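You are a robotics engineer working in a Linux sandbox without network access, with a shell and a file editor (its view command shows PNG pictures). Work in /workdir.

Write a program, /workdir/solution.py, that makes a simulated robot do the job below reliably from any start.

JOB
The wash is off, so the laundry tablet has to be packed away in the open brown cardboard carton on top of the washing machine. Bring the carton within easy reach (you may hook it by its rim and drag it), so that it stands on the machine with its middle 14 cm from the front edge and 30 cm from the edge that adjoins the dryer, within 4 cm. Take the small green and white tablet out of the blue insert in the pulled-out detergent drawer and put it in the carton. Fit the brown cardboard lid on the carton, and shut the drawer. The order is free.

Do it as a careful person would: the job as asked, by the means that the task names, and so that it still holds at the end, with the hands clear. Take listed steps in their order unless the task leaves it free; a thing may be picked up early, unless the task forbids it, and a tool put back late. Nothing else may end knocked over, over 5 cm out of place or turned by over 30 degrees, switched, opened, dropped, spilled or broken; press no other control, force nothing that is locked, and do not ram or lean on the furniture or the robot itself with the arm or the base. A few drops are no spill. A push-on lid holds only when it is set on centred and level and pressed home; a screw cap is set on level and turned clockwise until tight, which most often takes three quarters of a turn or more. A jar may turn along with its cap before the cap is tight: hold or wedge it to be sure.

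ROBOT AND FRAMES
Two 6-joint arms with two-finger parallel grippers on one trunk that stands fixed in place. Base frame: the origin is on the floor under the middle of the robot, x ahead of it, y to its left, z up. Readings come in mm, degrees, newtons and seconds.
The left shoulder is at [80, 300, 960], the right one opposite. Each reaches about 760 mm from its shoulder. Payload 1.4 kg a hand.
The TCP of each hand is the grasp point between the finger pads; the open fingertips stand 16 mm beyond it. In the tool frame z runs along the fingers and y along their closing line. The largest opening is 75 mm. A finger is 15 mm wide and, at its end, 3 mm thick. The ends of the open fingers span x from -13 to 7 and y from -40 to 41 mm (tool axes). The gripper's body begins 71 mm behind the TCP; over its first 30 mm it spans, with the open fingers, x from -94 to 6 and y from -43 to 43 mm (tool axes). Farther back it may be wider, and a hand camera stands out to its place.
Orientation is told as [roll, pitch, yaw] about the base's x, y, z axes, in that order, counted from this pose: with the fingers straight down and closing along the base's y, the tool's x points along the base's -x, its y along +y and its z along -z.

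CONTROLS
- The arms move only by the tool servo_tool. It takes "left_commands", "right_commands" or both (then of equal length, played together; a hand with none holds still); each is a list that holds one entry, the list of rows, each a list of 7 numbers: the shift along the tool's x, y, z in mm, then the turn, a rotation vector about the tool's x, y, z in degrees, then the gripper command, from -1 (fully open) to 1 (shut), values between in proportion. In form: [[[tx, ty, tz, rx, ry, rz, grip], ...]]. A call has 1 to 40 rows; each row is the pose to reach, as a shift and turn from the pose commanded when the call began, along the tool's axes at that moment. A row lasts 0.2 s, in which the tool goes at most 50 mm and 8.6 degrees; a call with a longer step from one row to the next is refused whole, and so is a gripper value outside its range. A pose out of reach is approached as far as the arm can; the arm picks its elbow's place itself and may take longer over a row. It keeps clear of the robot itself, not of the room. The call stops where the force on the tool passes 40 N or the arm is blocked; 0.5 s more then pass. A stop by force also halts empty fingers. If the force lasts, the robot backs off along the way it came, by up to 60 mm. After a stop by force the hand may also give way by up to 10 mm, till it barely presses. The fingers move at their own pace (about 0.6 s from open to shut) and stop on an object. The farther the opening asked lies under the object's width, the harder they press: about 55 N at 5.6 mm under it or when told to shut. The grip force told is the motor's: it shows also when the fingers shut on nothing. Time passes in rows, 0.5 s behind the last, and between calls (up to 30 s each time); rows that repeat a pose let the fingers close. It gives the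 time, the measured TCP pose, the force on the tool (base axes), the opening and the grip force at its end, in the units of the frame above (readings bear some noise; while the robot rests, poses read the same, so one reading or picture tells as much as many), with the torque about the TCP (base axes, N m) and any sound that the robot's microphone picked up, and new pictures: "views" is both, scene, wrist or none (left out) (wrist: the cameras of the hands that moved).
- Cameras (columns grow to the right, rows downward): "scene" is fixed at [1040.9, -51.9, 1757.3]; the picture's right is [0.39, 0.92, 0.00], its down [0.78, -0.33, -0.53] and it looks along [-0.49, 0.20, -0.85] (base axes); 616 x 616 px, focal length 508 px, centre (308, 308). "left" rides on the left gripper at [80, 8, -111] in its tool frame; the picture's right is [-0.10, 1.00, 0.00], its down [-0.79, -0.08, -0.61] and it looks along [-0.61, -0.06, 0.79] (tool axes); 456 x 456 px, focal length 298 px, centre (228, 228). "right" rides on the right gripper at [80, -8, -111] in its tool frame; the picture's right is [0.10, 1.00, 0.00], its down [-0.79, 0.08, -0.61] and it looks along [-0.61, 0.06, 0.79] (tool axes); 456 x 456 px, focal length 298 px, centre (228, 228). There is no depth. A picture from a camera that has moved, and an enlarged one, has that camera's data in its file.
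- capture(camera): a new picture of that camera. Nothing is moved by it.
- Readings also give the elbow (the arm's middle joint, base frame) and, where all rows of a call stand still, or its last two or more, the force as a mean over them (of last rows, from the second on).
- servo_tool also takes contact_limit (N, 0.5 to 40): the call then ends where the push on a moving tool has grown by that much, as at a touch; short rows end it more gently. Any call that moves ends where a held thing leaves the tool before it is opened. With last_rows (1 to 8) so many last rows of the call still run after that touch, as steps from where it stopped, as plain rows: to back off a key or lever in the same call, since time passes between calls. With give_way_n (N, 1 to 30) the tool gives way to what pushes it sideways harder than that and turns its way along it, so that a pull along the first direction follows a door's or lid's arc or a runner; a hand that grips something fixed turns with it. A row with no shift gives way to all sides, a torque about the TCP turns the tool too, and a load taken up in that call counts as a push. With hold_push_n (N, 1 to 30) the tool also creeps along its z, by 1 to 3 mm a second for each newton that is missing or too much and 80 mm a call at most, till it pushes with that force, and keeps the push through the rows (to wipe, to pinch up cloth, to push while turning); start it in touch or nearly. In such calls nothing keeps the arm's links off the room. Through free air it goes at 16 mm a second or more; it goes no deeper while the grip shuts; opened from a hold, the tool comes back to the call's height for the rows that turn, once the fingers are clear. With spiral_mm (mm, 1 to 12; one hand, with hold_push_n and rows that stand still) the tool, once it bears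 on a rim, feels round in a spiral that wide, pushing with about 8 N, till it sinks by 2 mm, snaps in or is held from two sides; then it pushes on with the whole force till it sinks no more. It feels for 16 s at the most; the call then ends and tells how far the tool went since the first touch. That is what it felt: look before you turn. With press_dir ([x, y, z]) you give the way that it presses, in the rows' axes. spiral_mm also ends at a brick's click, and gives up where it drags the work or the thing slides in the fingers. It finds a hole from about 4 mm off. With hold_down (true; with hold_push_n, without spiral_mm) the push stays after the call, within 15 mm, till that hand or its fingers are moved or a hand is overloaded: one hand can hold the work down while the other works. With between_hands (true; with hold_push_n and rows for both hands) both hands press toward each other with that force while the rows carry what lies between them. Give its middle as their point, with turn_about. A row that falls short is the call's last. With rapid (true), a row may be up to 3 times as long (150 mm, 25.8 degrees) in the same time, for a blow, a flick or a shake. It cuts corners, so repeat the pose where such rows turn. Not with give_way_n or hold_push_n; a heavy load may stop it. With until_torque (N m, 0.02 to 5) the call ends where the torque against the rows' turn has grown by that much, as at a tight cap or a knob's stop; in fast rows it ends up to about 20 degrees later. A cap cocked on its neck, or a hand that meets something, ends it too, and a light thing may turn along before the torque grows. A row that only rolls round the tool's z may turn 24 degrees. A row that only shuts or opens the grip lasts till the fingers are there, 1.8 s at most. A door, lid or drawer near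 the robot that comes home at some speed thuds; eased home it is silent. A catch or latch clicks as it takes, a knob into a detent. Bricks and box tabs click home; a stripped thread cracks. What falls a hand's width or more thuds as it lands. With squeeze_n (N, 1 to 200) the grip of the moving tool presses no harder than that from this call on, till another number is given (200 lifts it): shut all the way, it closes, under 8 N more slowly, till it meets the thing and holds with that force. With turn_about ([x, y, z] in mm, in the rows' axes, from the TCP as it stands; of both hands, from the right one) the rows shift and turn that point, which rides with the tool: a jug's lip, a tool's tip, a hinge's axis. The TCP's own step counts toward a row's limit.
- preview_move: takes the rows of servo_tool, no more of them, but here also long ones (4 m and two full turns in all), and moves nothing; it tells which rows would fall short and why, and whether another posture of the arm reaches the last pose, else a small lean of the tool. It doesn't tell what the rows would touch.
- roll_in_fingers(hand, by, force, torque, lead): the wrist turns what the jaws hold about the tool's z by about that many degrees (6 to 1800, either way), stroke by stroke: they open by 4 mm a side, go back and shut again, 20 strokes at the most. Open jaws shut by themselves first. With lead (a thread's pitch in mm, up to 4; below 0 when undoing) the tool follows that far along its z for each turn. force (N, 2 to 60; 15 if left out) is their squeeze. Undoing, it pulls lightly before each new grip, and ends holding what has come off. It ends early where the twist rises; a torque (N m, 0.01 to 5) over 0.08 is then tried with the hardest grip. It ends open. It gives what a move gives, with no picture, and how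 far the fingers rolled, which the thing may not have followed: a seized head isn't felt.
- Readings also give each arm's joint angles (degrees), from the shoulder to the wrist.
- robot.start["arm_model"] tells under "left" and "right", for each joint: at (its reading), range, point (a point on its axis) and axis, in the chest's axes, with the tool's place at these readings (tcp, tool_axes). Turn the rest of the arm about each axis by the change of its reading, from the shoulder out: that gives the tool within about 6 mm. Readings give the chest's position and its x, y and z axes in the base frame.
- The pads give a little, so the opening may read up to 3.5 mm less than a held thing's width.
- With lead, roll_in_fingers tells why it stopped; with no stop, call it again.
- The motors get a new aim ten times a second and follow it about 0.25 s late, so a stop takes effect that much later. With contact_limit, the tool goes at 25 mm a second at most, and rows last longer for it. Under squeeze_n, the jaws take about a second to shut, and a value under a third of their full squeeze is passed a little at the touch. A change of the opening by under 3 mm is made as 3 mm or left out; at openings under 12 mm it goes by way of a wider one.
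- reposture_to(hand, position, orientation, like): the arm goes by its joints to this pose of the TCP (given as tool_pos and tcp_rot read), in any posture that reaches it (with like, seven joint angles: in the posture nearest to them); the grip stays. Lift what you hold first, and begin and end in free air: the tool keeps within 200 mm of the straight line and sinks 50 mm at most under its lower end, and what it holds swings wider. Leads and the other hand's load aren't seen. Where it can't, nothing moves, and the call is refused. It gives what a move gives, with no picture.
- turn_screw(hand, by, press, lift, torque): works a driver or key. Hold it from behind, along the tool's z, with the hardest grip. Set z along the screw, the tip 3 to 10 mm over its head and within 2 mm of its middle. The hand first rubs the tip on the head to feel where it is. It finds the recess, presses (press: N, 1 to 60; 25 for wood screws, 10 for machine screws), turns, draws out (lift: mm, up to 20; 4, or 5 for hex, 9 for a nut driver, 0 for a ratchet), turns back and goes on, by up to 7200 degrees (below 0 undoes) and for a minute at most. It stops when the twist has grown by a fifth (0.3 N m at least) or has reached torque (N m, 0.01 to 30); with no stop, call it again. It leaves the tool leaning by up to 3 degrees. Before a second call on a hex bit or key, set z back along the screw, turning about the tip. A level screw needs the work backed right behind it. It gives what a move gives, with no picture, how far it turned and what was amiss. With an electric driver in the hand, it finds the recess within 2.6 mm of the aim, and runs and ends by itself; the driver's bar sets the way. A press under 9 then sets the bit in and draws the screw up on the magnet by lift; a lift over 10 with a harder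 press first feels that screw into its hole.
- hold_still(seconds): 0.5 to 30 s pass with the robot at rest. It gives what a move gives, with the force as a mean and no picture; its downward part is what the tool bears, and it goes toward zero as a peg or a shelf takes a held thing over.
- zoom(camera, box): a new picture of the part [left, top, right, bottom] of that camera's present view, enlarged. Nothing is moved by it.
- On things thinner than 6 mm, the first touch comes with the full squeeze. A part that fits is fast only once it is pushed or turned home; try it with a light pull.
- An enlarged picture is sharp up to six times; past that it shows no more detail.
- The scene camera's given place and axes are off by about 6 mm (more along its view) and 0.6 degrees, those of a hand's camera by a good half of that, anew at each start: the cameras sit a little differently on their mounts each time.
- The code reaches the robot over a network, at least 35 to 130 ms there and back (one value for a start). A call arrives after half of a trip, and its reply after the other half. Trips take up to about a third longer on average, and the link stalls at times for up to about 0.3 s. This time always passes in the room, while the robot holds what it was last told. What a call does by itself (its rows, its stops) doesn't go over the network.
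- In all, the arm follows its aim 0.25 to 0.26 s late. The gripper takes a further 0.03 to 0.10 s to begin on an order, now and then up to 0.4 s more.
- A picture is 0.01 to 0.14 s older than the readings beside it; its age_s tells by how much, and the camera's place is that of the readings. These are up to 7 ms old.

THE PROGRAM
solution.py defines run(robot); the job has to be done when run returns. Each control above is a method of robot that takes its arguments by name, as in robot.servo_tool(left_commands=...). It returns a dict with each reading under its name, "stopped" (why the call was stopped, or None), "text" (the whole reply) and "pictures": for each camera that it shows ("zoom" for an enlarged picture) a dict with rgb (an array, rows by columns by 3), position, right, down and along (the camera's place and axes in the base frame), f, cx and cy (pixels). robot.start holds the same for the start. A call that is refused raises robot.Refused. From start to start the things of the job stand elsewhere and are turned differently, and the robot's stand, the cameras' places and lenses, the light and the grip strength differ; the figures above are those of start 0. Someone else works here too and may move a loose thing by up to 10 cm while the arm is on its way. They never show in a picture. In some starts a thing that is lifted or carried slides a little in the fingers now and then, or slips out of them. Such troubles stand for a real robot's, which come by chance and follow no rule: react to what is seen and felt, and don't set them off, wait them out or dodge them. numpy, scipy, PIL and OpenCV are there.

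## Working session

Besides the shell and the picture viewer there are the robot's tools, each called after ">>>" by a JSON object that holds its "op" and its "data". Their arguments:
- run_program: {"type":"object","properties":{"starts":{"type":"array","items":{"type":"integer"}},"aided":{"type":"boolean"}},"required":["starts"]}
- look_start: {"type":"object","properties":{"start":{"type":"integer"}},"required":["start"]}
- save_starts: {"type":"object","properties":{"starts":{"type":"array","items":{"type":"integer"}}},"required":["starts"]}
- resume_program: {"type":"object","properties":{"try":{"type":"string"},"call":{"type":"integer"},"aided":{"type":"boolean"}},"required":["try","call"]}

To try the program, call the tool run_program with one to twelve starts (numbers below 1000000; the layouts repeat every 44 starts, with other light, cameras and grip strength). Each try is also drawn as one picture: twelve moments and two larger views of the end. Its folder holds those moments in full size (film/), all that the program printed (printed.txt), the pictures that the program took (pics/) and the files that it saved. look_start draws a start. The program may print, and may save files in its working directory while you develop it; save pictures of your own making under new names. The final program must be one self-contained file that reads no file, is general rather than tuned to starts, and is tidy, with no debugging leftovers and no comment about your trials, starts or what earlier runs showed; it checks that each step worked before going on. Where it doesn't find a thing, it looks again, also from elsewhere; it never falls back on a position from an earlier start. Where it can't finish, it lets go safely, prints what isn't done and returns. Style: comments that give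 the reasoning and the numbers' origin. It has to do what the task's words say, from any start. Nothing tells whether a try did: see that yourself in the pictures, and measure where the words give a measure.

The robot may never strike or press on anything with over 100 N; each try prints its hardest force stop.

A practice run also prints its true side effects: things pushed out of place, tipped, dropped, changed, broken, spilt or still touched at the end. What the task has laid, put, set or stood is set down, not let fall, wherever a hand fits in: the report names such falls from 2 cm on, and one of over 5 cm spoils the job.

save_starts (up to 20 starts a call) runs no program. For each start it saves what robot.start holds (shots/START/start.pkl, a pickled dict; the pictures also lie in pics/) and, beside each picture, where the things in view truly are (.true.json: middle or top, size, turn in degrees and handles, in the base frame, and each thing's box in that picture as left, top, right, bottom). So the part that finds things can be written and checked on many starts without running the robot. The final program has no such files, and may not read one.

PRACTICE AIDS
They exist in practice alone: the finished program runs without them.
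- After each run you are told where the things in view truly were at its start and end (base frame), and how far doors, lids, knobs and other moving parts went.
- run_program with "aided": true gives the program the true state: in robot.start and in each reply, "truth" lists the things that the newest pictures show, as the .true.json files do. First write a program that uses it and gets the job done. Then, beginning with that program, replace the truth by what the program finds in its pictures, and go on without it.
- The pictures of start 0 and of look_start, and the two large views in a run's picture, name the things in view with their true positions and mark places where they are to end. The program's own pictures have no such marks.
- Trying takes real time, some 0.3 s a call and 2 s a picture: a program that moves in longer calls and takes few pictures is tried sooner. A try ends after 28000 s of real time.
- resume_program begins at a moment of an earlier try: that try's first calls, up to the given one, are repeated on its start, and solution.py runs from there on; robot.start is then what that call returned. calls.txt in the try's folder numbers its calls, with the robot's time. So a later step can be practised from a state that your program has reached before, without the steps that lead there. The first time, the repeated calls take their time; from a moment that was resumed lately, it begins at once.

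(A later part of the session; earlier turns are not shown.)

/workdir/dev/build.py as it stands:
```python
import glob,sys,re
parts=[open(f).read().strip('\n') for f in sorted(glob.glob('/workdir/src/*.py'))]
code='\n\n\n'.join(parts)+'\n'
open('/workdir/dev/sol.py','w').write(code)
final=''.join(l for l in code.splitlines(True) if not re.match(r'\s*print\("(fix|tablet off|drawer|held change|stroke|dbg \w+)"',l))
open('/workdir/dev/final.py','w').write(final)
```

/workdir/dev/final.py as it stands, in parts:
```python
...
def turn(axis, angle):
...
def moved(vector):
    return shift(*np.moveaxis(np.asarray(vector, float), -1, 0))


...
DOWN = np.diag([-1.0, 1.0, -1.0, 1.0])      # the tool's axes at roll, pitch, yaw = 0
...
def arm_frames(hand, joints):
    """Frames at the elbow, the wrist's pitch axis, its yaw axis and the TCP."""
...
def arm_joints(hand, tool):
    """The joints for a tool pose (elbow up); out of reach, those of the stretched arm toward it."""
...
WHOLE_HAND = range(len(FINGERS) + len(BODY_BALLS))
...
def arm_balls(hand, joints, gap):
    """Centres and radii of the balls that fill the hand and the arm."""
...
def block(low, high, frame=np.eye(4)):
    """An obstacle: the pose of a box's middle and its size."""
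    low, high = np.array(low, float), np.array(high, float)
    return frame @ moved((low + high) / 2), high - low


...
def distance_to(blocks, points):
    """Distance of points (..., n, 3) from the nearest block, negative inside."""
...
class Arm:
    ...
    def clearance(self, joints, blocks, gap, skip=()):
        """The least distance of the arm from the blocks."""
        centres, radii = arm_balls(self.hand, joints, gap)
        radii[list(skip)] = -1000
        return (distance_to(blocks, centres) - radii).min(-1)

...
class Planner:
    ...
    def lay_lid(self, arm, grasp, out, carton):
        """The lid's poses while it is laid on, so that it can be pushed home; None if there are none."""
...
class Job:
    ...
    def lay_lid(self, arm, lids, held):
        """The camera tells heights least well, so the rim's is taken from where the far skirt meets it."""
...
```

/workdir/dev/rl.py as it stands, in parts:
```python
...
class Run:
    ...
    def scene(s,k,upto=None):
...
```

```bash
cd /workdir; cp dev/final.py solution.py; ls runs/068_start524 runs/068_start524/pics; sed -n 1,96p src/20_arm.py
```

```text
runs/068_start524:
calls.txt
film
film.png
pics
printed.txt
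probe.png
solution.py

runs/068_start524/pics:
281_zoom.json
281_zoom.png
# ---------------------------------------------------------------- the arm's model

# Link lengths and offsets, read off robot.start["arm_model"].
UPPER_ARM, FOREARM, FOREARM_BEND, WRIST_LINK = 264.0, 252.2, 13.8, 74.2
HAND_LENGTH, FINGER_OFFSET, SHOULDER_OFFSET = 166.0, 44.6, 20.0
TIP = 16.0                                  # the fingertips stand this far beyond the TCP
WIDEST = 75.0
HAND_CAMERA = shift(80, 0, -111) @ turn("y", -38) @ turn("z", 90)       # in the tool's frame
# Joints as used here: swing, shoulder, elbow, wrist pitch, wrist yaw, roll; left-turning for
# both arms.  The elbow stays bent and the wrist yaw short of its singular ends.
JOINT_LOW = np.array([-140.0, -80.0, 32.0, -88.0, -76.0, -118.0])
JOINT_HIGH = np.array([140.0, 118.0, 170.0, 88.0, 76.0, 118.0])


def arm_base(hand):
    return np.array([60.0, 300.0 if hand == "left" else -300.0, 960.0])


def bearing(hand, point):
    away = point - arm_base(hand)
    return np.degrees(np.arctan2(away[..., 1], away[..., 0]))


def arm_frames(hand, joints):
    """Frames at the elbow, the wrist's pitch axis, its yaw axis and the TCP."""
    swing, shoulder, elbow, pitch, yaw, roll = np.moveaxis(joints, -1, 0)
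    at_elbow = (moved(arm_base(hand)) @ turn("z", swing) @ shift(SHOULDER_OFFSET)
                @ turn("y", shoulder) @ shift(z=UPPER_ARM))
    at_pitch = at_elbow @ turn("y", elbow - FOREARM_BEND) @ shift(z=FOREARM)
    at_yaw = at_pitch @ turn("y", pitch + FOREARM_BEND) @ shift(z=WRIST_LINK)
    tool = at_yaw @ turn("x", -yaw) @ turn("z", roll) @ shift(FINGER_OFFSET, 0, HAND_LENGTH)
    return at_elbow, at_pitch, at_yaw, tool


def arm_joints(hand, tool):
    """The joints for a tool pose (elbow up); out of reach, those of the stretched arm toward it."""
    wrist = placed(tool, [[-FINGER_OFFSET, 0, -HAND_LENGTH]])[..., 0, :] - arm_base(hand)
    swing = np.degrees(np.arctan2(wrist[..., 1], wrist[..., 0]))
    local = turn("z", -swing) @ tool
    yaw = np.degrees(np.arcsin(np.clip(local[..., 1, 2], -1, 1)))
    slope = np.arctan2(local[..., 0, 2], local[..., 2, 2]) % (2 * np.pi)
    out = norm(wrist[..., :2]) - SHOULDER_OFFSET - WRIST_LINK * np.sin(slope)
    up = wrist[..., 2] - WRIST_LINK * np.cos(slope)
    bend = np.arccos(np.clip((out ** 2 + up ** 2 - UPPER_ARM ** 2 - FOREARM ** 2)
                             / (2 * UPPER_ARM * FOREARM), -1, 0.99))
    shoulder = np.degrees(np.arctan2(out, up) - np.arctan2(FOREARM * np.sin(bend),
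                                                           UPPER_ARM + FOREARM * np.cos(bend)))
    elbow, slope = np.degrees(bend) + FOREARM_BEND, np.degrees(slope)
    roll = yaw_of(turn("x", yaw) @ turn("y", -slope) @ local)
    return np.stack([swing, shoulder, elbow, slope - shoulder - elbow, yaw, roll], -1)


def within_range(hand, tools):
    """The poses drawn in to the arm's stretch.  At an end of the wrist's pitch or roll, their lean gives."""
    joints = arm_joints(hand, tools)
    places = arm_frames(hand, joints)[3][..., :3, 3]
    joints[..., [3, 5]] = np.clip(joints, JOINT_LOW, JOINT_HIGH)[..., [3, 5]]
    leaned = arm_frames(hand, joints)[3]
    leaned[..., :3, 3] = places
    return arm_frames(hand, arm_joints(hand, leaned))[3]


def joint_slack(joints):
    """Degrees to the nearest limit; 2 mm count as one at the arm's full stretch, and at the wrist's
    nearest place to the swing axis, where the real arm would flip to another posture."""
    _, shoulder, elbow, pitch, *_ = np.radians(np.moveaxis(joints, -1, 0))
    bend = elbow - np.radians(FOREARM_BEND)
    reach_left = (UPPER_ARM + FOREARM) * (1 - np.cos(bend / 2)) - 6
    wrist_out = (UPPER_ARM * np.sin(shoulder) + FOREARM * np.sin(shoulder + bend)
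                 + WRIST_LINK * np.sin(shoulder + elbow + pitch)) - 50
    to_limits = np.minimum(joints - JOINT_LOW, JOINT_HIGH - joints).min(-1)
    return np.minimum(to_limits, np.minimum(reach_left, wrist_out) / 2)


# The hand as balls (x, y, z, radius) in the tool's frame, sized from enlarged pictures.  A finger
# is a flat plate inside and a wedge outside; its y counts from the inner face.
FINGER_BALLS = np.array([[3, 2, 13, 3], [-4, 2, 13, 3], [2, 3, 4, 5], [-8, 3, 4, 5], [1, 5, -8, 6], [-14, 5, -8, 6],
                         [-1, 7, -22, 8], [-22, 6, -22, 7], [-3, 10, -36, 10], [-31, 7, -37, 9],
                         [-4, 13, -52, 12], [-30, 10, -52, 11], [-55, 8, -53, 10], [-82, 7, -56, 10]], float)
BODY_BALLS = np.array([[x, y, -78, 17] for x in (-10, -44, -78) for y in (-27, 27)]
                      + [[-45, 0, z, 32] for z in (-105, -140, -175)]
                      + [[10, 0, -122, 10], [35, 0, -122, 10], [58, 0, -122, 10], [84, 0, -122, 19]], float)
FINGER_CORNERS = np.array([[-6, 0, 15.5], [7, 0, 15.5], [7, 2.3, 15.5], [-6, 2.3, 15.5],
                           [-47, 0, -45], [8, 0, -45], [8, 15, -45], [-47, 15, -45]])
FINGERS = range(2 * len(FINGER_BALLS))      # where these lie among an arm's balls
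FINGER_ENDS = [i + k * len(FINGER_BALLS) for k in (0, 1) for i in range(8)]
WHOLE_HAND = range(len(FINGERS) + len(BODY_BALLS))
LIMBS = (slice(0, -7), slice(-7, -3), slice(-3, None))      # hand, forearm and upper arm


def hand_balls(gap):
    finger = FINGER_BALLS + [0, gap / 2, 0, 0]
    return np.vstack([finger, finger * [1, -1, 1, 1], BODY_BALLS])


def arm_balls(hand, joints, gap):
```

View /workdir/runs/068_start524/probe.png

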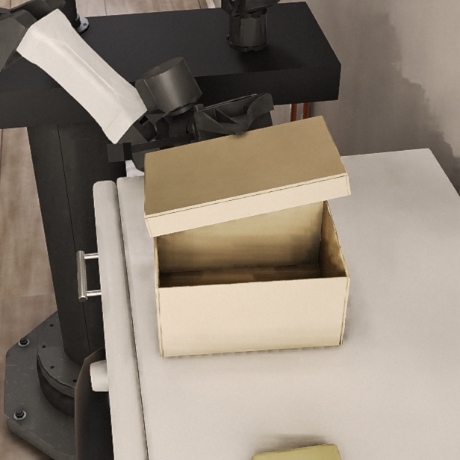

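```bash
cd /workdir/dev; grep -n "def lay_lid" -A75 ../src/70_job.py; grep -n "def lay_lid" -A40 ../src/60_plan.py; grep -n "def lower" -A30 ../src/40_motion.py; grep -n "def pose_of\|def tool_pose\|tcp_rot" ../src/*.py
```

```text
481:    def lay_lid(self, arm, lids, held):
482-        """The camera tells heights least well, so the rim's is taken from where the far skirt meets it."""
483-        carton = self.scene.carton
484-        end, side = fitting_sides(carton, lids)
485-        spot = placed(carton, [(side - end + [0, 0, 1]) * CARTON / 2 + OVERHANG * end])
486-        touch, *onward = lids[1:] @ inverse(held)
487-        arm.reach(shift(z=30) @ touch)
488-        arm.lower(touch)
489-        rise = placed(arm.pose @ inverse(touch), spot)[0, 2] - RIM - PAST_TOUCH
490-        print("dbg rise", rise.round(1))
491-        if rise > SKIRT:
492-            raise arm.failure("the lid doesn't come down to the rim")
493-        tilted, drawn, level = shift(z=rise) @ onward
494-        # Where the joints turn back, their friction swallows up to 2 cm of a move.
495-        for pose in (tilted, drawn):
496-            arm.reach(pose, within=4, at_worst=np.inf)
497-        arm.lower(level)
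498-
499-    def hold_lid_over_carton(self, arm, grasp, out, held):
500-        """Carries the lid to where the carton now is; gives its poses from there on, and that in the hand."""
501-        scene, planner = self.scene, self.planner
502-        x, y = combinations(np.linspace(-82, 82, 8), np.linspace(-52, 52, 6))
503-        for _ in range(3):
504-            # The arm's error counts in the measured grasp; failing that, the planned one has to do.
505-            ways = (planner.lay_lid(arm, one, out, scene.carton) for one in (inverse(held), grasp))
506-            lids = next((way for way in ways if way is not None), None)
507-            if lids is None:
508-                break
509-            # The load is taken thicker than it is, since the arm sags on its way.
510-            arm.load = np.insert(placed(held, np.stack([x, y, 0 * x], -1)), 3, 27, 1)
511-            arm.travel(shift(z=15) @ lids[0] @ inverse(held), scene.blocks(arm, lid=False), pace=25)
512-            if arm.opening < LID_SAGGED:
513-                raise Setback("the lid has slipped in the fingers")
514-            arm.reach(lids[0] @ inverse(held))
515-            # The arm's error changes with its posture, so the lid is measured again where it counts.
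516-            lid = scene.measure_held(arm.pose, held, behind=[(scene.carton, CARTON)])
517-            print("held change", step_between(arm.pose @ held, lid).round(1))
518-            held = inverse(arm.pose) @ lid
519-            now = scene.measure(scene.carton, CARTON, FLAT_SPREAD, [(lid, LID)])
520-            if now is not None and displacement(now, scene.carton) < 7:
521-                return lids, held
522-            scene.find_carton(lid)
523-            # An open carton is easily fetched back, a shut one isn't; but the lid needs its place to wait in.
524-            if (scene.off_stage(scene.carton) > 25 and scene.beyond_goal(scene.carton) > -20
525-                    and footprint_gap(scene.carton, CARTON, scene.lid, LID) > 12):
526-                break
527-        raise Setback("the carton has been moved too far to put the lid on")
528-
529-    # -- all of it
530-
531-    def advance(self):
532-        """Looks and does one step; tells whether there was one left."""
533-        scene = self.scene
534-        if not self.ready:
535-            self.get_bearings()
536-        self.stand_back()
537-        scene.survey()
538-        scene.check_drawer()
539-        if not scene.covered:
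540-            scene.find_tablet()
541-        step = self.next_step()
542-        if step is not None:
543-            action, *arguments = step
544-            action(*arguments)
545-        return step is not None
546-
547-    def work(self):
548-        setbacks = 0
549-        for _ in range(MOST_STEPS):
550-            try:
551-                if setbacks == MOST_SETBACKS or not self.advance():
552-                    break
553-            except (Setback, *BREAKDOWNS) as setback:
554-                print("Setback:", setback)
555-                setbacks += 1
556-                self.stance += isinstance(setback, (Unseen, *BREAKDOWNS))
354:    def lay_lid(self, arm, grasp, out, carton):
355-        """The lid's poses while it is laid on, so that it can be pushed home; None if there are none."""
356-        best, least = None, np.inf
357-        blocks = self.scene.blocks(arm, carton=False, lid=False)
358-        for tilt, way in itertools.product((18, 14, 10), range(4)):
359-            lids = carton @ lid_fittings(out, tilt)[way]
360-            cost = arm.rate((lids @ grasp)[None], blocks, LID[2], 6)[0] - tilt
361-            if cost < least:
362-                end, side = fitting_sides(carton, lids)
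363-                after = carton @ moved(-18 * side - 8 * end)
364-                home, spare = (self.nudge(after, after @ askew(SKIRT * low, OVERHANG * low), low, OVERHANG).cost
365-                               for low in (end, side))
366-                cost += home + min(spare / 2, 8) + self.scene.off_goal(after) / 4
367-            if cost < least:
368-                best, least = lids, cost
369-        return best
370-
371-    def yielding_way(self, lid):
372-        """A way for the carton to the nearest place where it lets the lid pass to a pose."""
373-        scene = self.scene
374-        passage = scene.way(scene.lid, lid, LID, None)
375-        if passage is None:
376-            return None
377-        x, y = combinations(np.arange(100, 361, 20.0), np.arange(160, 461, 20.0))
378-        places = self.on_machine(x, y, TOP + CARTON[2] / 2, yaw_of(scene.carton))
379-        cost = (norm(places[:, :2, 3] - scene.carton[:2, 3]) / 10 + tight(scene.footing(places, CARTON) - 40, 10)
380-                + tight(footprint_gap(passage[:, None], LID, places, CARTON).min(0) - 20, 15))
381-        ways = (scene.way(scene.carton, places[i], CARTON, (scene.lid, LID)) for i in cheapest_few(cost, 25))
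382-        return next((way for way in ways if way is not None and np.isfinite(self.drag(way).cost)), None)
383-
384-    def lid_plans(self):
385-        """Where lid and carton should stand for one grasp to take the lid up and put it on.
386-
387-        Yields the pick, its grasp, the way out of that and the two places, the cheapest first; a place
388-        is None where the thing can stay.  Places yet to be reached get wider margins, since they are
389-        reached only roughly.
390-        """
391-        scene = self.scene
392-        grasps, outs, _ = self.lid_grasps
393-        x, y = np.hstack([combinations(np.arange(-50, 151, 20.0), np.arange(124, 185, 10.0)),
394-                          combinations(np.arange(-77, -20, 10.0), np.arange(190, 460, 30.0))])
118:    def lower(self, goal):
119-        """Goes down to a pose where it may touch.  A light touch bends the wrist but doesn't hold it
120-        up; so if that stays short, it is by the joints' friction, which is made up for."""
121-        self.glide(self.offset(goal), pace=5)
122-        for _ in range(3):
123-            short = ((self.pose - goal) @ [0, 0, -HAND_LENGTH, 1])[2]
124-            if short < 4:
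125-                break
126-            self.glide(shift(z=-min(short, 12)) @ self.aim, pace=5)
127-
128-    def grip(self, gap, **options):
129-        self.gap = gap
130-        return self.play([self.aim], **options)
131-
132-    def clearance(self, joints, blocks, gap, skip=()):
133-        """The least distance of the arm from the blocks."""
134-        centres, radii = arm_balls(self.hand, joints, gap)
135-        radii[list(skip)] = -1000
136-        return (distance_to(blocks, centres) - radii).min(-1)
137-
138-    def laden_clearances(self, joints, blocks):
139-        """The distance from each block, with the fingers as they are and with what they carry."""
140-        centres, radii = arm_balls(self.hand, joints, self.gap)
141-        centres = np.concatenate([centres, placed(arm_frames(self.hand, joints)[3], self.load[:, :3])], -2)
142-        radii = np.append(radii, self.load[:, 3])
143-        return np.stack([(distance_to([one], centres) - radii).min(-1) for one in blocks], -1)
144-
145-    def rate(self, paths, blocks, gap, spare, slack=0.0, skip=()):
146-        """A cost for each path (..., poses, 4, 4): 0 if it is roomy, infinite if it can't be run.
147-
148-        It needs spare mm to all blocks, of which the machine is the first, and slack degrees to all joint limits.
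../src/40_motion.py:36:        roll, pitch, yaw = self.link.readings[self.hand + "_tcp_rot"]
```

```bash
cd /workdir/dev; cat > e1.py <<'E'
import numpy as np, importlib
from final import *
import final as F
np.set_printoptions(precision=1,suppress=True,linewidth=150)
pos=[537.8,185.0,1008.8]; r,p,y=[-120.8,-0.1,115.6]
import inspect
print(inspect.getsource(F.Arm).split('def lower')[0][:6500])
E
OMP_NUM_THREADS=1 python3 e1.py; grep -n "def blocks" -A32 ../src/50_scene.py
```

```text
class Arm:
    """One arm.  Rows count from the commanded pose, which isn't read back, so it is kept here."""

    def __init__(self, link, hand):
        self.link, self.hand = link, hand
        self.aim, self.gap = self.pose, min(self.opening, WIDEST)
        self.load = np.zeros((0, 4))        # balls in the tool's frame that fill what is carried
        self.trail = [self.aim]             # the poses commanded since the hand was last in free air
        self.shunned = np.zeros((0, 6))     # joints at which something went wrong

    @property
    def pose(self):
        roll, pitch, yaw = self.link.readings[self.hand + "_tcp_rot"]
        return (moved(self.link.readings[self.hand + "_tool_pos"])
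                @ turn("z", yaw) @ turn("y", pitch) @ turn("x", roll) @ DOWN)

    @property
    def opening(self):
        return self.link.readings[self.hand + "_finger_gap"]

    @property
    def force(self):
        return np.array(self.link.readings[self.hand + "_wrist_force"])

    @property
    def holding(self):
        return self.gap == 0 and self.opening > 1.3         # a 3 mm card reads about 2 between the pads

    def shun(self, pose):
        """Later plans keep away from this posture if they can."""
        self.shunned = np.vstack([self.shunned, arm_joints(self.hand, pose)])

    def failure(self, reason, kind=Setback):
        """A setback to be raised, for which the present posture is to blame."""
        self.shun(self.pose)
        return kind(reason)

    def balls(self):
        return arm_balls(self.hand, arm_joints(self.hand, self.pose), self.opening)

    def hull(self):
        """The arm as blocks, for the other one to keep clear of; the robot won't let that within 50 mm."""
        swing = turn("z", arm_joints(self.hand, self.pose)[0])
        centres, radii = self.balls()
        low, high = (placed(inverse(swing), centres) + side * (radii[:, None] + 50) for side in (-1, 1))
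        return [block(low[limb].min(0), high[limb].max(0), swing) for limb in LIMBS]

    def play(self, poses, **options):
        """Runs through the poses, one a row, and gives the last reply."""
        poses = within_range(self.hand, np.array(poses))        # a row out of range would end the call
        for first in range(0, len(poses), 40):
            part = poses[first:first + 40]
            steps = inverse(self.aim) @ part
            rows = np.column_stack([steps[:, :3, 3], Rotation.from_matrix(steps[:, :3, :3]).as_rotvec(degrees=True),
                                    np.full(len(part), 1 - 2 * self.gap / WIDEST)])
            reply = self.link.call("servo_tool", **{self.hand + "_commands": [rows.tolist()]}, **options)
            fell_short = "out of reach" in reply["text"] and norm(part[-1, :3, 3] - self.pose[:3, 3]) > 35
            if reply["stopped"] or fell_short:
                self.aim = self.pose
                raise self.failure(reply["stopped"] or "the hand fell short", Stopped)
            self.aim = part[-1]
            self.trail += list(part)
        return reply

    def glide(self, *goals, pace=10.0):
        """Goes straight from pose to pose, by pace mm a row at most."""
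        poses = [self.aim]
        for goal in goals:
            start, step = poses[-1], step_between(poses[-1], goal)
            count = int(max(norm(step[:3]) / pace, norm(step[3:]) / min(pace / 4, 7))) + 1
            poses += [nudged(start, step * (i + 1) / count) for i in range(count)]
        return self.play(poses[1:])

    def offset(self, goal):
        """The command for a goal near by: it keeps the present lead of the command over the tool."""
        return nudged(goal, step_between(self.pose, self.aim))

    def settle(self, goal, within=2.5, at_worst=13.0):
        """Takes out what the soft joints left over; far out and loaded they sag by up to 25 mm."""
        for _ in range(3):
            miss = step_between(self.pose, goal)
            if norm(miss[:3]) < within and norm(miss[3:]) < within / 2:
                return
            aim = nudged(self.aim, 0.85 * miss)
            lead = aim[:3, 3] - goal[:3, 3]
            self.glide(moved(lead * (32 / max(norm(lead), 32) - 1)) @ aim)
        if norm(goal[:3, 3] - self.pose[:3, 3]) > at_worst:
            raise self.failure("something holds the hand back")

    def reach(self, *goals, **limits):
        """Goes slowly through poses near by and settles on the last."""
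        self.glide(*(self.offset(goal) for goal in goals), pace=8)
        self.settle(goals[-1], **limits)

    
462:    def blocks(self, arm, carton=True, lid=True, drawer=True):
463-        """All that an arm has to keep clear of."""
464-        other = next(a for a in self.arms.values() if a is not arm)
465-        base, shoulder = arm_base(arm.hand), arm_base(other.hand)
466-        found = [self.body,
467-                 block((RIGHT, FRONT - 25, 0), (RIGHT + 620, BACK, TOP), self.machine),     # dryer
468-                 block((100, FRONT - 30, 0), (RIGHT, FRONT, 803), self.machine),            # dial, keys, door
469-                 # With the fingertips truly in place, the wrist may still be 20 mm from where it is read.
470-                 block((-2000, WALL - 20, 0), (2000, WALL + 500, 2500), self.machine),
471-                 block(BEAM[0] - 12, BEAM[1] + 12),         # the robot itself keeps this far from it
472-                 block((-75, -30, 850), (-15, 30, 2000)),
473-                 block(base - [35, 35, 100], base + [35, 35, 20]),
474-                 block(shoulder - [60, 60, 100], shoulder + [80, 60, 110]),
475-                 *other.hull()]
476-        if self.soap is not None:
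477-            found.append(self.soap)
478-        if drawer:
479-            found += self.drawer_blocks(self.drawer_out)
480-        if carton and self.carton is not None:
481-            found += hollow(self.carton, CARTON, CARD)
482-        if lid and self.lid is not None:
483-            found.append((self.lid, LID))
484-        return found
```

```bash
cd /workdir/dev; cat > e1.py <<'E'
import numpy as np
from final import *
np.set_printoptions(precision=1,suppress=True,linewidth=150)
pos=[537.8,185.0,1008.8]; r,p,y=[-120.8,-0.1,115.6]
P=moved(pos)@turn('z',y)@turn('y',p)@turn('x',r)@DOWN
print(P)
j=arm_joints('right',P); print(j)
c,rad=arm_balls('right',j,22)
body=block((-103,85,0),(473,554,850),moved([504,-58,0]))
d=distance_to([body],c)-rad
print(np.column_stack([c,rad,d])[-21:])
for f in arm_frames('right',j): print(f[:3,3])
E
OMP_NUM_THREADS=1 python3 e1.py; grep -n "^BEAM\|^RIGHT\|^TOP\|^FRONT\|^WALL" final.py; grep -n "def lid_fittings" -A28 final.py
```

```text
[[   0.4    0.5    0.8  537.8]
 [  -0.9    0.2    0.4  185. ]
 [  -0.    -0.9    0.5 1008.8]
 [   0.     0.     0.     1. ]]
[  54.6   82.6   47.6  -74.4  -24.6 -105.8]
[[ 460.6  159.1  992.1   17.   125.1]
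 [ 485.5  171.1  945.7   17.    78.7]
 [ 445.9  189.8  992.1   17.   125.1]
 [ 470.8  201.8  945.7   17.    78.7]
 [ 431.2  220.4  992.2   17.   125.2]
 [ 456.1  232.5  945.8   17.    78.8]
 [ 437.   186.7  955.1   32.    73.1]
 [ 409.9  173.7  937.2   32.    55.2]
 [ 382.7  160.8  919.3   32.    39.6]
 [ 447.6  130.8  946.3   10.    86.3]
 [ 458.4  108.3  946.3   10.    86.3]
 [ 468.3   87.5  946.2   10.    86.2]
 [ 479.5   64.1  946.2   19.    77.2]
 [ 367.2  131.9  972.3   44.    82.9]
 [ 354.3  113.8  882.1   46.    10.6]
 [ 320.6   66.3  910.9   36.    64.9]
 [ 289.4   22.5  937.6   38.   103.9]
 [ 258.2  -21.3  964.2   42.   147.1]
 [ 223.3  -70.4  994.    58.   190.6]
 [ 183.1 -126.9  985.    40.   259. ]
 [ 142.9 -183.5  976.    38.   318.1]]
[223.3 -70.4 994. ]
[354.3 113.8 882.1]
[389.9 163.7 923.9]
[ 537.8  185.  1008.8]
40:TOP = 850.0                                 # height of the machine's top
44:WALL = 600.0
52:BEAM = np.array([[-80.0, -434.0, 793.0], [161.0, 434.0, 859.0]])
1420:WALL_GAP = 50.0                             # opening round the carton's wall: 24 mm a side
1489:def lid_fittings(out, tilt=10):
1490-    """The four ways (..., 4, stages, 4, 4) to lay on the lid held toward out, in the carton's frame.
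1491-
1492-    It leans to one side by more than the skirt's height and comes down 14 mm beyond that wall, till
1493-    its far skirt has surely met the rim.  It is tilted down about that, so that the side skirt gets
1494-    a deep hold, and drawn 8 mm past the touch, which pulls the carton square.  Then it is levelled
1495-    while the pull goes on, so that the other skirt passes its wall.
1496-    """
1497-    lean, beyond, fall, over_rim = np.array([(25, 14, 10, 38), (25, 14, 10, -PAST_TOUCH), (25, 14, tilt, -1),
1498-                                             (25, -8, tilt, -1), (0, -22, tilt, tilt - SKIRT)]).T[..., None]
1499-    out = out[..., None, None, :] * np.array([1, 1, -1, -1])[:, None, None]
1500-    side = np.cross([0, 0, 1], out) * np.array([1, -1, 1, -1])[:, None, None]
1501-    lids = askew(fall * out + lean * side, OVERHANG * out + beyond * side)
1502-    return shift(z=(over_rim + SKIRT - fall)[:, 0]) @ lids @ turn("z", np.array([[0], [0], [180], [180]]))
1503-
1504-
1505-def fitting_sides(carton, lids):
1506-    """For one such way, the carton's side that the lid overhangs, and that which it leans to at first."""
1507-    first, last = (inverse(carton) @ lids[[0, -1]])[:, :3, 3] * [1, 1, 0]
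1508-    side = ((first - last) / norm(first - last)).round()
1509-    return np.cross([0, 0, 1], side) * np.sign(np.cross([0, 0, 1], side) @ last), side
1510-
1511-
1512-class Planner:
1513-    """Searches hand poses and places for the things.  It moves nothing."""
1514-
1515-    def __init__(self, scene, arms):
1516-        self.scene, self.arms = scene, list(arms.values())
1517-        self.wall_grasps, self.lid_grasps = wall_grasps(), lid_grasps()
```

View /workdir/runs/068_start524/film.png

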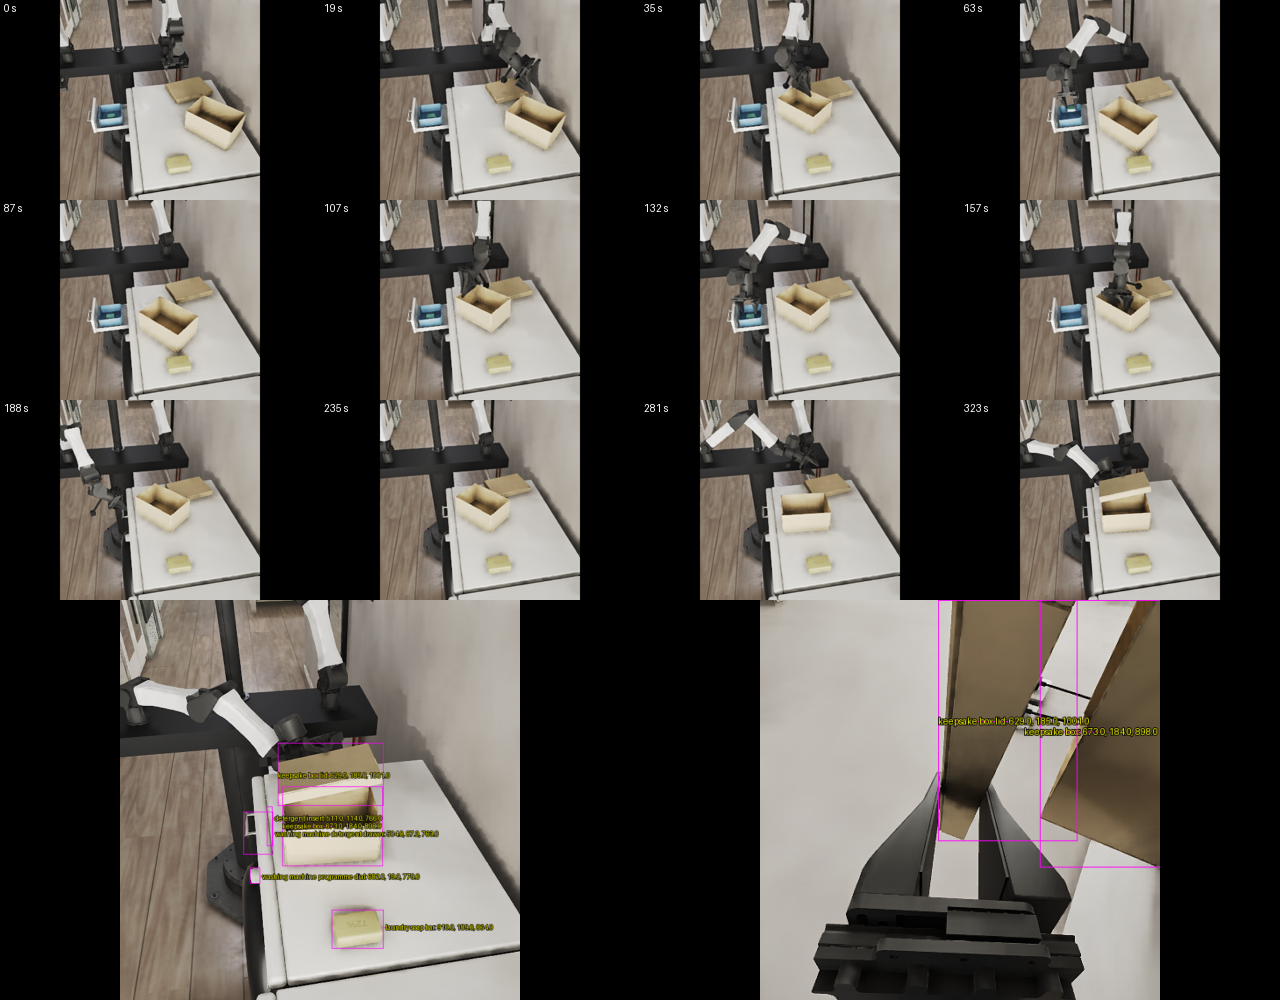

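```bash
cd /workdir/dev; cat var.py; ls *.py | tr '\n' ' '; echo; cat plansim.py | head -120
```

```text
"var.py NAME 'old=>new' ... : plansim on a variant of sol.py"
import sys,os,subprocess,shutil,re
name=sys.argv[1]; d='/tmp/var_'+name; os.makedirs(d,exist_ok=True)
s=open('/workdir/dev/sol.py').read()
for x in sys.argv[2:]:
    a,b=x.split('=>'); assert a in s,a; s=s.replace(a,b)
open(d+'/sol.py','w').write(s)
ps=[subprocess.Popen([sys.executable,'-c',f"import sys; sys.path[:0]=['{d}','/workdir/dev']; import sol, plansim\nfor i in range({k},44,2): plansim.sim(i)"],stdout=open(f'{d}/p{k}.txt','w'),cwd=d,env=dict(os.environ,OMP_NUM_THREADS='1')) for k in (0,1)]
[p.wait() for p in ps]
r={}
for k in (0,1):
    for l in open(f'{d}/p{k}.txt'):
        m=re.search(r'LID (\w) c(\d+)',l)
        if l[0].isdigit(): r[int(l.split()[0])]=(int(m.group(2)) if m else 999,l.count('|'))
print(name,'steps',sum(v[1] for v in r.values()),'median',sorted(v[0] for v in r.values())[22],' '.join(f"{i}:{r[i][0]}" for i in sorted(r) if r[i][0]>35))
build.py e1.py e2.py e3.py ed.py exp.py fake.py final.py final_046.py final_052.py final_055.py final_059.py final_061.py final_065.py final_067.py fit0.py geo.py geo2.py geo3.py judge.py kin.py mkset.py mont.py pics.py plansim.py probe.py pscmp.py replay.py rl.py sheet.py sl.py sol.py solution_wrap.py st.py t1.py t10.py t11.py t12.py t13.py t13lib.py t14.py t15.py t16.py t17.py t18.py t19.py t2.py t20.py t21.py t22.py t23.py t24.py t25.py t26.py t27.py t28.py t29.py t3.py t30.py t31.py t32.py t33.py t34.py t35.py t36.py t37.py t38.py t39.py t4.py t40.py t41.py t42.py t43.py t44.py t45.py t46.py t47.py t48.py t49.py t5.py t50.py t6.py t7.py t8.py t9.py tab.py toy.py toy2.py toy3.py toy4.py tv.py ul.py unused.py v1.py v2.py v3.py v4.py v5.py var.py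 viz.py wrap.py 
"ideal execution of the plans on the true layout"
import sys,time
from fake import *
def setup(i):
    r=Fake(i); j=Job(r); sc=j.scene; T=r.T
    t=T['laundry tablet']; sc.machine=standing(*t['centre'][:2],0,t['yaw']+90)
    P=lambda n:standing(*T[n]['centre'],T[n]['yaw'])
    sc.carton=levelled(P('keepsake box'),CARTON); sc.lid=levelled(P('keepsake box lid'),LID); sc.tablet=P('laundry tablet')
    sc.soap=(P('laundry soap bar'),SOAP) if 'laundry soap bar' in T else None
    sc.insert=sc.machine@shift(z=768); sc.overview=View(r.start['pictures']['scene'])
    j.link.readings=dict(r.start)
    return j
def put(j,arm,pose):
    e=Rotation.from_matrix((pose@inverse(DOWN))[:3,:3]).as_euler('xyz',degrees=True)
    j.link.readings[arm.hand+'_tool_pos']=pose[:3,3]; j.link.readings[arm.hand+'_tcp_rot']=e; arm.aim=pose
def desc(plan,k):
    p=plan.poses[k]; q=arm_joints(plan.arm.hand,p)
    return f"{plan.arm.hand[0]} c{plan.cost:.0f} dip{np.degrees(np.arcsin(-p[2,2])):.0f} q{q[3:].round().astype(int).tolist()}"
def where(sc,p): return f"({sc.local(p[:3,3])[0]:.0f},{sc.local(p[:3,3])[1]:.0f},{wrapped(yaw_of(p)-yaw_of(sc.machine),180):.0f})"
def nud(j,arm,g,o):
    c=j.scene.carton; L=j.planner.lay_lid(arm,g,o,c); o=(inverse(c)@L[-1])[:2,3]; r=[]
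    i=np.argmax(abs(o)); w0=np.sign(o[i])*np.eye(3)[i]; w1=np.cross([0,0,1],w0)
    for w in (w0,w1,-w1,-w0):
        p=j.planner.nudge(c,c@askew(SKIRT*w,12*w),w,20); r.append(f"{p.cost:.0f}")
    return f"fit{arm.rate((L@g)[None],j.scene.blocks(arm,carton=False,lid=False),25,6)[0]:.0f} N"+'/'.join(r)
def sim(i,noise=1):
    rng=np.random.default_rng(i); j=setup(i); sc=j.scene; out=[]; t0=time.time()
    for n in ('drag_carton','slide_lid','pack_tablet','shut_drawer','put_lid_on'): setattr(j,n,n)
    for a in j.arms.values(): put(j,a,j.planner.rest(a)[0])
    out.append(f"carton{where(sc,sc.carton)} lid{where(sc,sc.lid)} M{sc.machine[:2,3].round()}")
    def rough(p): return nudged(p,noise*rng.normal(size=6)*[3,3,0,0,0,2.5])
    for k in range(14):
        try: name,*a=j.next_step()
        except Setback as s: out.append('FAIL '+str(s)); break
        if name=='drag_carton': sc.carton=rough(a[1][-1]); out.append(f"drag {len(a[1])} {where(sc,a[1][-1])} {desc(a[0],1)}")
        if name=='slide_lid': sc.lid=rough(a[1][-1]); out.append(f"slide {len(a[1])} {where(sc,a[1][-1])} {desc(a[0],1)}")
        if name=='pack_tablet' and len(a)>3:
            t=a[3][-1]@inverse(a[0].poses[-1])@sc.tablet; sc.tablet=rough(levelled(t,TABLET)); out.append(f"RELAY {where(sc,t)} {desc(a[0],-1)}"); continue
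        if name=='pack_tablet': sc.packed=True; out.append(f"pick w{a[1]:.0f}+{a[2]} {desc(a[0],-1)} put {desc(j.planner.put_tablet(a[0].arm,sc.carton,a[1]+16),-1)}")
        if name=='shut_drawer':
            sc.drawer_out=0; out.append("drawer "+(desc(a[0],-1)+f" v{(sc.machine[:3,1]@a[0].poses[-1][:3,2]):.2f}" if a[0].arm else 'FAIL'))
        if name=='put_lid_on': out.append(f"LID {desc(a[0],2)} off {sc.off_goal(sc.carton):.0f} G{a[1][:2,3].round()} {nud(j,a[0].arm,a[1],a[2])}"); break
    else: out.append('FAIL loop')
    print(i,f"{time.time()-t0:.0f}s",' | '.join(out),flush=True)
if __name__=='__main__':
    for i in eval(sys.argv[1]): sim(i)
```

```bash
cd /workdir/src; sed -n 1,78p 60_plan.py; sed -n 300,353p 60_plan.py; sed -n 384,470p 60_plan.py
```

```text
# ---------------------------------------------------------------- planning

# A plan for one hand: its cost, the arm, and the tool's poses in their order.
Plan = namedtuple("Plan", "cost arm poses")
NO_PLAN = Plan(np.inf, None, None)

WALL_GAP = 50.0                             # opening round the carton's wall: 24 mm a side
LID_GAP = 62.0                              # and round the lid's edge: 18 mm a side
LID_BITE = 19.0                             # how far the fingertips reach in under and over the lid
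OVERHANG = 30.0                             # of the lid as it is laid on: the finger stays outside
PAST_TOUCH = 10.0                           # it is lowered this far past where it should meet the rim
NUDGE_GAP = 16.0                            # two tips, one over the other, can't both miss a skirt
STAND_OFF = 16.0                            # the fingertips may truly be this far ahead of their reading
NEAR_GOAL, GOOD_ENOUGH = 25.0, 32.0         # the rest of the 40 mm is for the errors of measuring
NEAR_STAGE = 17.0
ROOMY = 16.0                                # a plan that costs less has about half its margins to spare


def cheapest(arm, paths, cost):
    if not cost.size:
        return NO_PLAN
    best = np.unravel_index(np.argmin(cost), cost.shape)
    return Plan(cost[best], arm, paths[best])


def cheapest_few(cost, most=None):
    """The places of the finite costs, the cheapest first."""
    return np.argsort(cost)[:np.isfinite(cost).sum()][:most]


def best_of(plans):
    return min(plans, key=lambda plan: plan.cost, default=NO_PLAN)


def backed(tools, back, up):
    return shift(z=up) @ tools @ shift(z=-back)


def tip_at(spots, axes, inset=0.0):
    """Tool poses that put the point inset mm behind the fingertips on the spots."""
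    return moved(spots) @ axes @ shift(z=inset - TIP)


def off_axis(tools, point):
    """Degrees between a point and the axis of the hand's camera."""
    sight = placed(inverse(tools @ HAND_CAMERA), [point])[..., 0, :]
    return np.degrees(np.arccos(sight[..., 2] / norm(sight)))


def wall_grasps():
    """Pinches of the carton's walls in its frame, the TCP 13 mm under the rim, and their costs."""
    side, along, slant, roll = combinations((0, 90, 180, 270), np.linspace(-1, 1, 9), np.arange(21, 160, 6), (0, 180))
    length, width = (np.where(side % 180, CARTON[1 - i], CARTON[i]) / 2 for i in (0, 1))
    grasps = (turn("z", side) @ shift(along * (length - 24), width - CARD / 2, CARTON[2] / 2 - 13)
              @ pointing(0, slant, roll))
    room = hand_room(grasps, hollow(np.eye(4), CARTON, CARD), WALL_GAP)
    cost = tight(room - 6, 12) + 2 * along ** 2 + np.abs(slant - 90) / 25
    return grasps[np.isfinite(cost)], cost[np.isfinite(cost)]


def lid_grasps():
    """Pinches of the lid's edge in its frame: the grasps, the way out through that edge, and costs."""
    edge, along, slant, roll = combinations((0, 90, 180, 270), (-1, -0.7, -0.35, 0, 0.35, 0.7, 1),
                                            np.arange(-45, 46, 15), (-90, 90))
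    depth, length = (np.where(edge % 180, LID[1 - i], LID[i]) / 2 for i in (0, 1))
    frame = turn("z", edge)
    grasps = frame @ shift(depth, along * (length - 14)) @ pointing(180 + slant, 0, roll) @ shift(z=LID_BITE - TIP)
    out = frame[:, :3, 0].round()
    room = hand_room(askew(0 * out, OVERHANG * out) @ grasps, hollow(np.eye(4), CARTON, CARD), WIDEST)
    cost = (tight(room - 5, 6) + tight(hand_room(grasps, [(np.eye(4), LID)], LID[2], FINGERS) - 12, 10)
            + (slant / 20) ** 2 + 2 * along ** 2 + 8 * along ** 4)
    good = np.isfinite(cost)
    return grasps[good], out[good], cost[good]


def lid_fittings(out, tilt=10):
    """The four ways (..., 4, stages, 4, 4) to lay on the lid held toward out, in the carton's frame.

        """For each place of the lid and each grasp: the poses to look from, before it, on it and lifted,
        and a cost.  Till the hand's camera has looked, the lower finger stays above the machine."""
        grasps, _, cost = self.lid_grasps
        dips = np.array([3.0, 12.0])
        tools = shift(z=3) @ lids[:, None, None] @ grasps[:, None] @ turn("x", np.outer(grasps[:, 2, 1], dips))
        tips, along = (tools @ shift(z=TIP))[..., :3, 3], tools[..., :3, 2]
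        # Fingers that point along the machine's edge come down well beside it, lest the lower one land on it.
        away = self.scene.inset(tips)[..., None] - self.scene.inset(tips[..., None, :] + np.eye(3))
        beside = moved(18 * (away - (away * along).sum(-1, keepdims=True) * along) * [1, 1, 0]) @ tools
        paths = np.stack([backed(beside, 50, 50), backed(beside, 45, 0), tools, backed(tools, 0, 85)], -3)
        rating = np.full(tools.shape[:3], np.inf)
        over = self.scene.inset(tips) < -8
        blocks = self.scene.blocks(arm, lid=False, carton=False)
        rating[over] = 2 * arm.rate(paths[over], blocks, LID_GAP, 3 + margin, margin)
        # The robot refuses to near its beam, and the hand's error may add 20 mm toward that.
        rating += dips / 4 + 2 * tight(hand_room(paths[..., 1:3, :, :], [block(*BEAM)], LID_GAP).min(-1) - 25, 30)
        best = np.argmin(rating, -1)
        return np.take_along_axis(paths, best[..., None, None, None, None], 2)[:, :, 0], rating.min(-1) + cost

    def nudge(self, carton, lid, out, length):
        """Fingertips that push the lid's skirt on one side in by a length: clear of it, close, and done."""
        along, aside, dip, roll = combinations((-0.25, 0, 0.25), np.arange(-165, 181, 15),
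                                               (4, 12, 22, 34, 48, 62, 76), (-90, 90))
        cost = 60 * along ** 2 + (dip / 28) ** 2
        # A lid that is turned on the carton is pushed toward the end that stands out.
        along = np.clip(along - 0.15 * wrapped(yaw_of(lid) - yaw_of(carton), 180), -0.7, 0.7)
        inward = -carton[:3, :3] @ out
        lid = lid @ turn("z", 180 * (lid[:3, 0] @ carton[:3, 0] < 0))
        spots = placed(lid, (out + along[:, None] * np.cross([0, 0, 1], out)) * LID / 2)
        axes = pointing(np.degrees(np.arctan2(inward[1], inward[0])) + aside, dip, roll)
        # Fingers that come from the side or from above touch with their flanks.
        askance = 1 - axes[:, :3, 2] @ inward
        touch = tip_at(spots - np.outer(10 * np.minimum(askance, 1), inward), axes)
        paths = moved(np.outer((-2 * STAND_OFF, -STAND_OFF, length), inward)) @ touch[:, None]
        cost += 12 * askance + tight(1.35 - askance, 0.3) + 15 * (off_axis(paths[:, 0], lid[:3, 3]) > 60)
        cost += tight(hand_room(touch, [(lid, LID), (carton, CARTON)], NUDGE_GAP, FINGER_ENDS) - 5, 10)
        paths, cost = paths[np.isfinite(cost)], cost[np.isfinite(cost)]
        return best_of(cheapest(arm, paths, cost + arm.rate(paths, self.scene.blocks(arm, carton=False, lid=False),
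                                                            NUDGE_GAP, 14)) for arm in self.arms)

    def seating_way(self, sides):
        """A way for the lid, still askew and taking the carton along, to where a low side can be reached."""
        scene = self.scene
        x, y = combinations(np.arange(-20, 280, 30.0), np.arange(160, 470, 30.0))
        places = self.on_machine(x, y, TOP + CARTON[2] / 2, yaw_of(scene.carton))
        on_carton, steps = inverse(scene.carton) @ scene.lid, (inverse(scene.carton) @ places)[:, :3, 3]
        # Moved toward a low side, the lid would slide off.
        cost = (norm(steps) / 20 + tight(scene.footing(places, CARTON) - 45, 20)
                + tight(0.3 * norm(steps) - (steps @ np.transpose(sides)).max(-1), 1))
        for i in cheapest_few(cost):
            cost[i] += min(self.nudge(places[i], places[i] @ on_carton, side, 20).cost for side in sides)
        ways = (scene.way(scene.carton, places[i], CARTON, None) for i in cheapest_few(cost))
        return next((way @ on_carton for way in ways if way is not None), None)

    def lid_plans(self):
        """Where lid and carton should stand for one grasp to take the lid up and put it on.

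        Yields the pick, its grasp, the way out of that and the two places, the cheapest first; a place
        is None where the thing can stay.  Places yet to be reached get wider margins, since they are
        reached only roughly.
        """
        scene = self.scene
        grasps, outs, _ = self.lid_grasps
        x, y = np.hstack([combinations(np.arange(-50, 151, 20.0), np.arange(124, 185, 10.0)),
                          combinations(np.arange(-77, -20, 10.0), np.arange(190, 460, 30.0))])
        lids = self.on_machine(x, y, TOP + LID[2] / 2, yaw_of(scene.lid))
        # A slide of a few mm would be lost in the arm's softness.
        worthwhile = (scene.footing(lids, LID) >= 23) & (norm(lids[:, :2, 3] - scene.lid[:2, 3]) > 15)
        lids = np.concatenate([[scene.lid], lids[worthwhile]])
        lid_cost = 20 + norm(lids[:, :2, 3] - scene.lid[:2, 3]) / 60 + tight(scene.footing(lids, LID) - 21, 20)
        lid_cost += [25 * (scene.way(scene.lid, lid, LID, (scene.carton, CARTON)) is None) for lid in lids]
        lid_cost[0] = tight(scene.footing(scene.lid, LID) - 4, 1)
        # Failing all places at the stage, the lid is put on elsewhere and the shut carton moved.
        stage = scene.stage
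        ring = [(0, 0), *itertools.product((10, 28, 56, 90, 130), range(0, 360, 60))]
        spot, twist = combinations(range(len(ring)), np.arange(-90, 90, 15.0))
        radius, way = np.array(ring)[spot].T
        spots = (moved(stage) @ turn("z", yaw_of(scene.machine) + way) @ shift(radius, 0, CARTON[2] / 2))[:, :3, 3]
        cartons = np.concatenate([[scene.carton], standing(*spots.T, yaw_of(scene.carton) + twist)])
        off = scene.off_stage(cartons)
        carton_cost = (np.append(0, 20 + np.abs(twist) / 8) + off / 4 + 45 * (off > NEAR_STAGE)
                       + np.maximum(scene.beyond_goal(cartons), 0) + tight(scene.footing(cartons, CARTON) - 40, 10))
        apart = footprint_gap(lids[:, None], LID, cartons, CARTON) - 12
        apart[0, 0] += 8
        base = lid_cost[:, None] + carton_cost + tight(apart, 10)

        options = []
        for arm in self.arms:
            picks, pick_cost = (np.concatenate(parts) for parts in
                                zip(self.lid_picks(arm, lids[:1], 0), self.lid_picks(arm, lids[1:], 4)))
            useful = cheapest_few(pick_cost.min(0), 70)
            if not len(useful):
                continue
            fittings = lid_fittings(outs[useful])[:, :, (0, 1, 4)]
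            paths = cartons[:, None, None, None] @ fittings @ grasps[useful, None, None]
            slack = np.append(0, np.full(len(cartons) - 1, 6))[:, None, None]
            fit_cost = arm.rate(paths, [scene.body], LID[2], 8, slack).min(-1)
            total = pick_cost[:, None, useful] + fit_cost
            for i, j in np.argwhere(np.isfinite(base + total.min(-1))):
                g = useful[np.argmin(total[i, j])]
                options.append((Plan(base[i, j] + total[i, j].min(), arm, picks[i, g]), g, i, j))
        for pick, g, i, j in sorted(options, key=lambda option: option[0].cost):
            yield pick, grasps[g], outs[g], lids[i] if i else None, cartons[j] if j else None
```

```bash
cd /workdir/dev; python3 - <<'E'
s=open('plansim.py').read()
if 'def lk(' not in s:
    s=s.replace("def sim(i,noise=1):","""def lk(j,arm,poses):
    return arm.clearance(arm_joints(arm.hand,np.array(poses)),[j.scene.body],25,WHOLE_HAND).min()
def sim(i,noise=1):""")
    s=s.replace("""G{a[1][:2,3].round()} {nud""","""G{a[1][:2,3].round()} LK {lk(j,a[0].arm,a[0].poses):.0f} {lk(j,a[0].arm,j.planner.lay_lid(a[0].arm,a[1],a[2],sc.carton)@a[1]):.0f} {nud""")
    s=s.replace("""sc.drawer_out=0; out.append("drawer "+(""","""sc.drawer_out=0; out.append(f"drawer DK {lk(j,a[0].arm,a[0].poses) if a[0].arm else -99:.0f} "+(""")
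    open('plansim.py','w').write(s)
v=open('var.py').read()
if 'LK' not in v:
    v+="""
q={}
for k in (0,1):
    for l in open(f'{d}/p{k}.txt'):
        m=re.search(r'LK (-?\\d+) (-?\\d+)',l); n=re.search(r'DK (-?\\d+)',l)
        if m: q[int(l.split()[0])]=(int(m.group(1)),int(m.group(2)),int(n.group(1)) if n else 99)
print(' links pick/lay/drawer',' '.join(f"{i}:{q[i][0]}/{q[i][1]}/{q[i][2]}" for i in sorted(q) if min(q[i])<30))
"""
    open('var.py','w').write(v)
E
python3 build.py; cmp final.py final_067.py; time python3 var.py base; grep -n "def tight" -A6 final.py
```

```text
base steps 258 median 11 6:82 21:44 27:131 29:85 34:39
 links pick/lay/drawer 6:168/15/123 20:181/23/134 21:89/26/124 23:165/19/134 25:89/18/131 27:95/21/124 35:71/23/119 36:191/28/123 38:85/26/119 40:138/21/122
714:def tight(margin, roomy):
715-    """The cost of a margin: 0 from roomy on, 10 at none, infinite below."""
716-    return np.where(margin >= 0, 10 * np.maximum(1 - margin / roomy, 0) ** 2, np.inf)
717-
718-
719-class Link:
720-    """The robot, and its latest readings."""
real	2m13.876s
user	3m44.389s
sys	0m32.188s
```

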